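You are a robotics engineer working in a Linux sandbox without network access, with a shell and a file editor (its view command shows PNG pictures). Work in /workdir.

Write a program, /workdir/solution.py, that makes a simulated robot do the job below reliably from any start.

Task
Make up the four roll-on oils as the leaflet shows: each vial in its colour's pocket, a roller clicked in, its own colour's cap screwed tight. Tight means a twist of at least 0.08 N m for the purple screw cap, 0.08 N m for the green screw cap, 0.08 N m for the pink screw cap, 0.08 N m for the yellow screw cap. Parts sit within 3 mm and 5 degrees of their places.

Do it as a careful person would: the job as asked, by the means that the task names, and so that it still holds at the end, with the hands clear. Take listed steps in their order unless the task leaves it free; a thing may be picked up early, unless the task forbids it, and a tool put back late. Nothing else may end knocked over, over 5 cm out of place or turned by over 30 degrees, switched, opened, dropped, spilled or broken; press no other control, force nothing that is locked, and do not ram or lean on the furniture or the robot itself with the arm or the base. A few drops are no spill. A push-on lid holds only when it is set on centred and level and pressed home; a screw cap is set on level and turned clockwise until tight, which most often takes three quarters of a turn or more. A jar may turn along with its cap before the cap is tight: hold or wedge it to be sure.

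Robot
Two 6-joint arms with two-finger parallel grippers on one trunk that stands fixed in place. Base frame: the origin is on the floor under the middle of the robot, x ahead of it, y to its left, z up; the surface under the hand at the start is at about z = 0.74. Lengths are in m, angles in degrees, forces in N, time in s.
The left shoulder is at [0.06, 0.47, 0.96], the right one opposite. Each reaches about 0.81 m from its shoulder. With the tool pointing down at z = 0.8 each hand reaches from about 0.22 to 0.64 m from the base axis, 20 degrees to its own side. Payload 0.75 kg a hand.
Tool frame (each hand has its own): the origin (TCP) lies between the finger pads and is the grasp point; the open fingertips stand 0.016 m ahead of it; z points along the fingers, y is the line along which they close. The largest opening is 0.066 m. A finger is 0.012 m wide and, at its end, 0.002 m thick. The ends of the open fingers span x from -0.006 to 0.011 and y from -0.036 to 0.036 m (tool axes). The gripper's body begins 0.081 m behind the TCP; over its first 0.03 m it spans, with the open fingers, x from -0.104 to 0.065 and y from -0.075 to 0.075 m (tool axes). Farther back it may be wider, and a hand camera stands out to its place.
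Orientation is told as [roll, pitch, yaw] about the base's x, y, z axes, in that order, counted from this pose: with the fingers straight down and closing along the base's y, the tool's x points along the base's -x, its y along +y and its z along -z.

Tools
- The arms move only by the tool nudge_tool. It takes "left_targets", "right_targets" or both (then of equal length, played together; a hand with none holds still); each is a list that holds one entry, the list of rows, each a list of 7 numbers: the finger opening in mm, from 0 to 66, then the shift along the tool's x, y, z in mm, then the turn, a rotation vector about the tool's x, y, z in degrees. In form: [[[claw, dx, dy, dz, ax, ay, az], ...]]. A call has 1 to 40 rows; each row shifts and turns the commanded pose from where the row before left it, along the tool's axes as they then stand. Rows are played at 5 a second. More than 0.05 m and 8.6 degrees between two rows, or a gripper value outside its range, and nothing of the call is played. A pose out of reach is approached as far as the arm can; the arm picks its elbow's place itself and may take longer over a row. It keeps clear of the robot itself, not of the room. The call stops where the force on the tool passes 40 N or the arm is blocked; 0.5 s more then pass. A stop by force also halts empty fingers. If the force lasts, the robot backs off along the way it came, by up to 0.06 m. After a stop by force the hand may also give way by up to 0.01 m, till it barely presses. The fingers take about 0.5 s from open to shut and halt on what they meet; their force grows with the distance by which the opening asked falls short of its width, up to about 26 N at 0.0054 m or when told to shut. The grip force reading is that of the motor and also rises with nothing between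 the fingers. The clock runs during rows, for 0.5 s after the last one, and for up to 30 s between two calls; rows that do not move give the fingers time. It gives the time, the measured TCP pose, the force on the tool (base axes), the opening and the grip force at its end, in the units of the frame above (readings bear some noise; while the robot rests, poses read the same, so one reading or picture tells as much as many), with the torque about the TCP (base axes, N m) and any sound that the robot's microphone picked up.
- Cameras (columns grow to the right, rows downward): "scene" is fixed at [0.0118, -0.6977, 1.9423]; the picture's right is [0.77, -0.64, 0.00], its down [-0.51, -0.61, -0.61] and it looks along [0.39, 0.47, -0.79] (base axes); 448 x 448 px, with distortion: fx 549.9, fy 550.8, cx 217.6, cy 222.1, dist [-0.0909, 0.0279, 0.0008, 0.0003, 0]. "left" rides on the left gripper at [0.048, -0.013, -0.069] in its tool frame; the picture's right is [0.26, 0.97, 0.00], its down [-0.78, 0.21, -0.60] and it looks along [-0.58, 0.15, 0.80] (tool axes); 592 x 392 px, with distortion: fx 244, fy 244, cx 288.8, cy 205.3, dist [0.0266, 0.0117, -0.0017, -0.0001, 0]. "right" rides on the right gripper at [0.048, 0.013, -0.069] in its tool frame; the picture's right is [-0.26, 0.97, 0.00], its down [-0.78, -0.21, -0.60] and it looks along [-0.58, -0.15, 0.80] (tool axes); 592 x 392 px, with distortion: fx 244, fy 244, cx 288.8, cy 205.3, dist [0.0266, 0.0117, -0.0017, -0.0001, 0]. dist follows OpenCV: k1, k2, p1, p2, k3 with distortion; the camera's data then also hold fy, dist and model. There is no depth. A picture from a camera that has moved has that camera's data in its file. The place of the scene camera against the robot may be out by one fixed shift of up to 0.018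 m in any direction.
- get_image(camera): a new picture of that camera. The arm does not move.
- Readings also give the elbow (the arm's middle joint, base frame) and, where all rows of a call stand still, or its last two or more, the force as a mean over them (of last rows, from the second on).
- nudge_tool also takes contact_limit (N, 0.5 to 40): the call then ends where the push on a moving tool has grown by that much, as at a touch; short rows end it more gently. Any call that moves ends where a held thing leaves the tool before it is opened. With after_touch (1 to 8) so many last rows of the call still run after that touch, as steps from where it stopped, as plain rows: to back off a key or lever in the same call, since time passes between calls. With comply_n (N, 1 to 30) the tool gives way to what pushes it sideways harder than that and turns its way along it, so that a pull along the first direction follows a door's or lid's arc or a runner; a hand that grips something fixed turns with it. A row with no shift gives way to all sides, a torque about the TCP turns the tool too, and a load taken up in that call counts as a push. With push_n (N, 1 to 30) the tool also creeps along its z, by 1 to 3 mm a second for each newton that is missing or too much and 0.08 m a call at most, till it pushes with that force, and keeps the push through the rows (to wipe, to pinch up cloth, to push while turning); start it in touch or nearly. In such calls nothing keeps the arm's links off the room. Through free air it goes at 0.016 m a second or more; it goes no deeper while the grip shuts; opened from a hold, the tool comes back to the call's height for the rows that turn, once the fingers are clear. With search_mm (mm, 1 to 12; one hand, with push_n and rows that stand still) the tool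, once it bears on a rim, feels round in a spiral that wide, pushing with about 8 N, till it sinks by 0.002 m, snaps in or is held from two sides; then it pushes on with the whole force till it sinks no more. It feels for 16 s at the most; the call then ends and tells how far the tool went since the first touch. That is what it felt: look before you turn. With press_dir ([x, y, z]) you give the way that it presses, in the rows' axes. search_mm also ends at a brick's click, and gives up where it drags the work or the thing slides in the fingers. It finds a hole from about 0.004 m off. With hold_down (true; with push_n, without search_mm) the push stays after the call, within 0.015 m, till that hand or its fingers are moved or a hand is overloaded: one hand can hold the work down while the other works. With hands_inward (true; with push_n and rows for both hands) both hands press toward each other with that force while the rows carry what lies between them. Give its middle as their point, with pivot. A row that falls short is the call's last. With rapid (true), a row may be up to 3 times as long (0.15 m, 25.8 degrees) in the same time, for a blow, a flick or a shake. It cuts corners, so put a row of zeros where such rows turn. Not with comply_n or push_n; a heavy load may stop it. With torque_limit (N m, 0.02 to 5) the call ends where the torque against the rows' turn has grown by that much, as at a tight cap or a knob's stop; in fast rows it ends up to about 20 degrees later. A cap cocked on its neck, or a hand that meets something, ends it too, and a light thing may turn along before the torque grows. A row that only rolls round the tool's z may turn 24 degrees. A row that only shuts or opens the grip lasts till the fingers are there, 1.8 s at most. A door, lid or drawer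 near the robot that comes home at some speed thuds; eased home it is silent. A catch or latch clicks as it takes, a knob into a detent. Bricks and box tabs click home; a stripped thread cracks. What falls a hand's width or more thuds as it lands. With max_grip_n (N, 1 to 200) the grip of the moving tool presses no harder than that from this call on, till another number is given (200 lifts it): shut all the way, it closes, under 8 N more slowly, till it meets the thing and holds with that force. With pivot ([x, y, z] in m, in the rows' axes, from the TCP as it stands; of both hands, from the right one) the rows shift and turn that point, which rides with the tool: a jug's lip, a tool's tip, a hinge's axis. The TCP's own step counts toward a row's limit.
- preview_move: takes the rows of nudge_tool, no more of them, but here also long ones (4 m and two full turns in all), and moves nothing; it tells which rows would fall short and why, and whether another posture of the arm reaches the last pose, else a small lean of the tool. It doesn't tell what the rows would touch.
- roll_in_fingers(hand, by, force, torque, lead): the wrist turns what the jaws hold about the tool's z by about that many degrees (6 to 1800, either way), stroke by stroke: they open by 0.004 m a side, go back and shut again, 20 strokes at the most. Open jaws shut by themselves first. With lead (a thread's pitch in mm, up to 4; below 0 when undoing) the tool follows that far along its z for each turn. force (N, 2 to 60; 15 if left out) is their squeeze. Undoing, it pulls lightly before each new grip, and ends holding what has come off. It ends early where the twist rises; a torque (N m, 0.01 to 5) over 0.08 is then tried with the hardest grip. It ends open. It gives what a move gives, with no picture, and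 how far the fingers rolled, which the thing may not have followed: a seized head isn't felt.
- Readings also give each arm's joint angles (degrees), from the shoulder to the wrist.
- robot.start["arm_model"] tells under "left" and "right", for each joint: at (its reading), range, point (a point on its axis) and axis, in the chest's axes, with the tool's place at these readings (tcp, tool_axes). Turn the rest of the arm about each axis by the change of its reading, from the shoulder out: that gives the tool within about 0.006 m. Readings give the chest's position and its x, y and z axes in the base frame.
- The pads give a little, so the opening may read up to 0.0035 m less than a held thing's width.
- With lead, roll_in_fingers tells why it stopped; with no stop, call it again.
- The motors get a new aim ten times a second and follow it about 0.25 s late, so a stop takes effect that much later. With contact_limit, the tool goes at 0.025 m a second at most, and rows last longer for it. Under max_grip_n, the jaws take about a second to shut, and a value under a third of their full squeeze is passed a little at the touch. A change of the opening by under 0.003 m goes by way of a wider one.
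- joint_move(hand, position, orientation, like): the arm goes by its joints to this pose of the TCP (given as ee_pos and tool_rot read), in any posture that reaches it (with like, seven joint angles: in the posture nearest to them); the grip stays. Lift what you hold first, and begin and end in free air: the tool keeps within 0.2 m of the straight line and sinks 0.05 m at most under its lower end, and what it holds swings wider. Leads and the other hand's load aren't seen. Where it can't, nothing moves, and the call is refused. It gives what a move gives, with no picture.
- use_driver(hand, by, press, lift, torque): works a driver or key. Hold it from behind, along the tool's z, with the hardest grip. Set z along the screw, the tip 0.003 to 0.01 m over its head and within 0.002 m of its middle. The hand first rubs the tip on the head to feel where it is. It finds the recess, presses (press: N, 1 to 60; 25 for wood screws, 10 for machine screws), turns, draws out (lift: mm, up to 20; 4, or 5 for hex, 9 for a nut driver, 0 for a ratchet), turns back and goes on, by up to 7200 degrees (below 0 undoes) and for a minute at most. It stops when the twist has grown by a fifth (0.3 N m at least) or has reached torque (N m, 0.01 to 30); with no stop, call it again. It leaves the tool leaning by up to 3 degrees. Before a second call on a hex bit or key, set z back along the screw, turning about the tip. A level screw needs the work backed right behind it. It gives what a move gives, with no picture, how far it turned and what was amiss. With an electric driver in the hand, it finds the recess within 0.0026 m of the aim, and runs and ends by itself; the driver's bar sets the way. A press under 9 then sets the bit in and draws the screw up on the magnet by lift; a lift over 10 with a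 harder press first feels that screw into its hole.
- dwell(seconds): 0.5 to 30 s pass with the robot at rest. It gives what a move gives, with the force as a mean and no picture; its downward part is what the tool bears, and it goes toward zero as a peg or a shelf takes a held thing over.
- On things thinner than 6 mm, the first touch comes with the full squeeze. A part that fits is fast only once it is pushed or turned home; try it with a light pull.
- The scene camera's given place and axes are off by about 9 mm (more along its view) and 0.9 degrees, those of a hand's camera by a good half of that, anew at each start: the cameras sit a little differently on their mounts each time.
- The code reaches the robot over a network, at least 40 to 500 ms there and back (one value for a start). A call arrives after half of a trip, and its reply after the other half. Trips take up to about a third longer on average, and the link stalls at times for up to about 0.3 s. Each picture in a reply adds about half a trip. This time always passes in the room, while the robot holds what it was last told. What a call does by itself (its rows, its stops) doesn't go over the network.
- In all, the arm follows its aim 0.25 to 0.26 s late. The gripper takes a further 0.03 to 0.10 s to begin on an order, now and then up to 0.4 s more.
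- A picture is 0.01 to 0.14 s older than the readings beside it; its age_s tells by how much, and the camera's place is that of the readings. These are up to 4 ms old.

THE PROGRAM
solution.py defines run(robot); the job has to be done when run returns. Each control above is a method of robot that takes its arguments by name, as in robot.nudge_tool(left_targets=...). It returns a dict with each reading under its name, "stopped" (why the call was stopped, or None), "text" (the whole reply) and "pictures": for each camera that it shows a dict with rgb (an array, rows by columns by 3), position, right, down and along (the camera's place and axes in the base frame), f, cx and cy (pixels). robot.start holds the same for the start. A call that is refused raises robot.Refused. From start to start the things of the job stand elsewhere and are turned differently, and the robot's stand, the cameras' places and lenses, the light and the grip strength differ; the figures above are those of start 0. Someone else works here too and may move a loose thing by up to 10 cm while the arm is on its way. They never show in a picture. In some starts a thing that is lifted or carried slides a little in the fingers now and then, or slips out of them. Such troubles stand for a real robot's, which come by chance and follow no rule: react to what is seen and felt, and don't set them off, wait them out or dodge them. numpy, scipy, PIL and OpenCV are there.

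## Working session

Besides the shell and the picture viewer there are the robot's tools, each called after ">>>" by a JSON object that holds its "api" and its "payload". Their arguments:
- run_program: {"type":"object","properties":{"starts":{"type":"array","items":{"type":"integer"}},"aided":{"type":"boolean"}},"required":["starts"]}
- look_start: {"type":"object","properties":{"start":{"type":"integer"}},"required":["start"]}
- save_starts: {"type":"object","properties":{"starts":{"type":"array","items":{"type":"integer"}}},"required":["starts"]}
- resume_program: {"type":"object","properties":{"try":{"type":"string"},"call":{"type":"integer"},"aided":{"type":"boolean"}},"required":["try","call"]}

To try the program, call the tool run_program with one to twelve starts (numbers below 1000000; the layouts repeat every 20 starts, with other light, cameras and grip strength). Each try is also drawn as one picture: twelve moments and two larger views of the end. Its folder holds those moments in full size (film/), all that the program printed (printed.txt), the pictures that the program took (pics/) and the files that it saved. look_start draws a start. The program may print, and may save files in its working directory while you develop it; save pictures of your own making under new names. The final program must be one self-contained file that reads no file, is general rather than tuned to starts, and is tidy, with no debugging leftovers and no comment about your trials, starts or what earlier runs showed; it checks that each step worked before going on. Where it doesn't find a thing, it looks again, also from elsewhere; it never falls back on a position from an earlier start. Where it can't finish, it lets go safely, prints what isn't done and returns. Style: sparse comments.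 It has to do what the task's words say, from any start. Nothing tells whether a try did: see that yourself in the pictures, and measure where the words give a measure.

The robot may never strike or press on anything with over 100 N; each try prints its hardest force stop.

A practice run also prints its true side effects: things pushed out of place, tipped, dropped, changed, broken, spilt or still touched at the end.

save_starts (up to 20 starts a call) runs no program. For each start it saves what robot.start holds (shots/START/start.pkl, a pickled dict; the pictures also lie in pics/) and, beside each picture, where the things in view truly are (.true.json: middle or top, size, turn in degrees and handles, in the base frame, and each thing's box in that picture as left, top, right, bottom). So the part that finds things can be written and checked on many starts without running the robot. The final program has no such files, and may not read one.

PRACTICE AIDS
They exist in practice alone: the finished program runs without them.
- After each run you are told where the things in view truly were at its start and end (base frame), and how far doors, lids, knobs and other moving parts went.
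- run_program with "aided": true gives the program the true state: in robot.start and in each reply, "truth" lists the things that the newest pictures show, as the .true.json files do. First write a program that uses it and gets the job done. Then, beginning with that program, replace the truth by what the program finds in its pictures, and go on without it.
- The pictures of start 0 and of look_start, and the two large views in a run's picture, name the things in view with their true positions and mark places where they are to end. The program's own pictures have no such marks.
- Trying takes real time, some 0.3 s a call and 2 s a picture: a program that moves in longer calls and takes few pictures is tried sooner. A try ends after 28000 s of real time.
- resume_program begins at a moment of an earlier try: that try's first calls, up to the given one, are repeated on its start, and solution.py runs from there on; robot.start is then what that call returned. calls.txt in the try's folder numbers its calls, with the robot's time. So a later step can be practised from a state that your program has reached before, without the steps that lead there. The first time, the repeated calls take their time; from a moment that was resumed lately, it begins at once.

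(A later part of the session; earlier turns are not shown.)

View /workdir/dev/chk3.png

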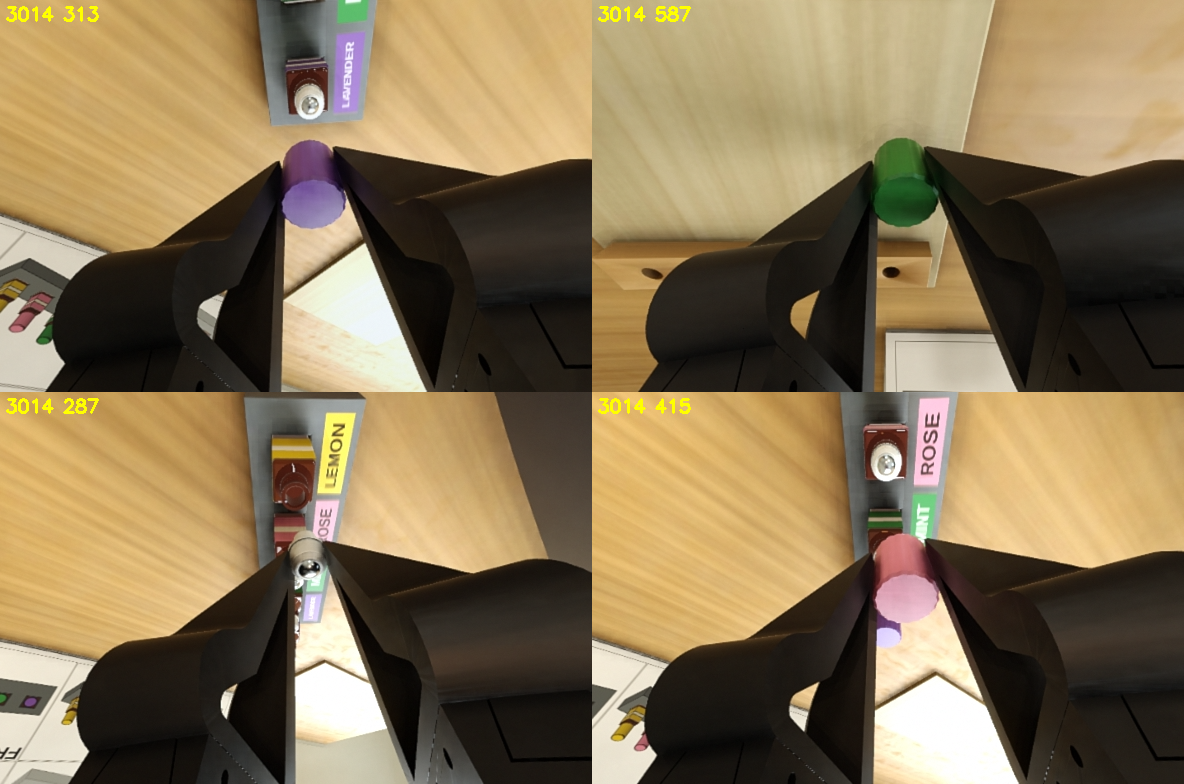

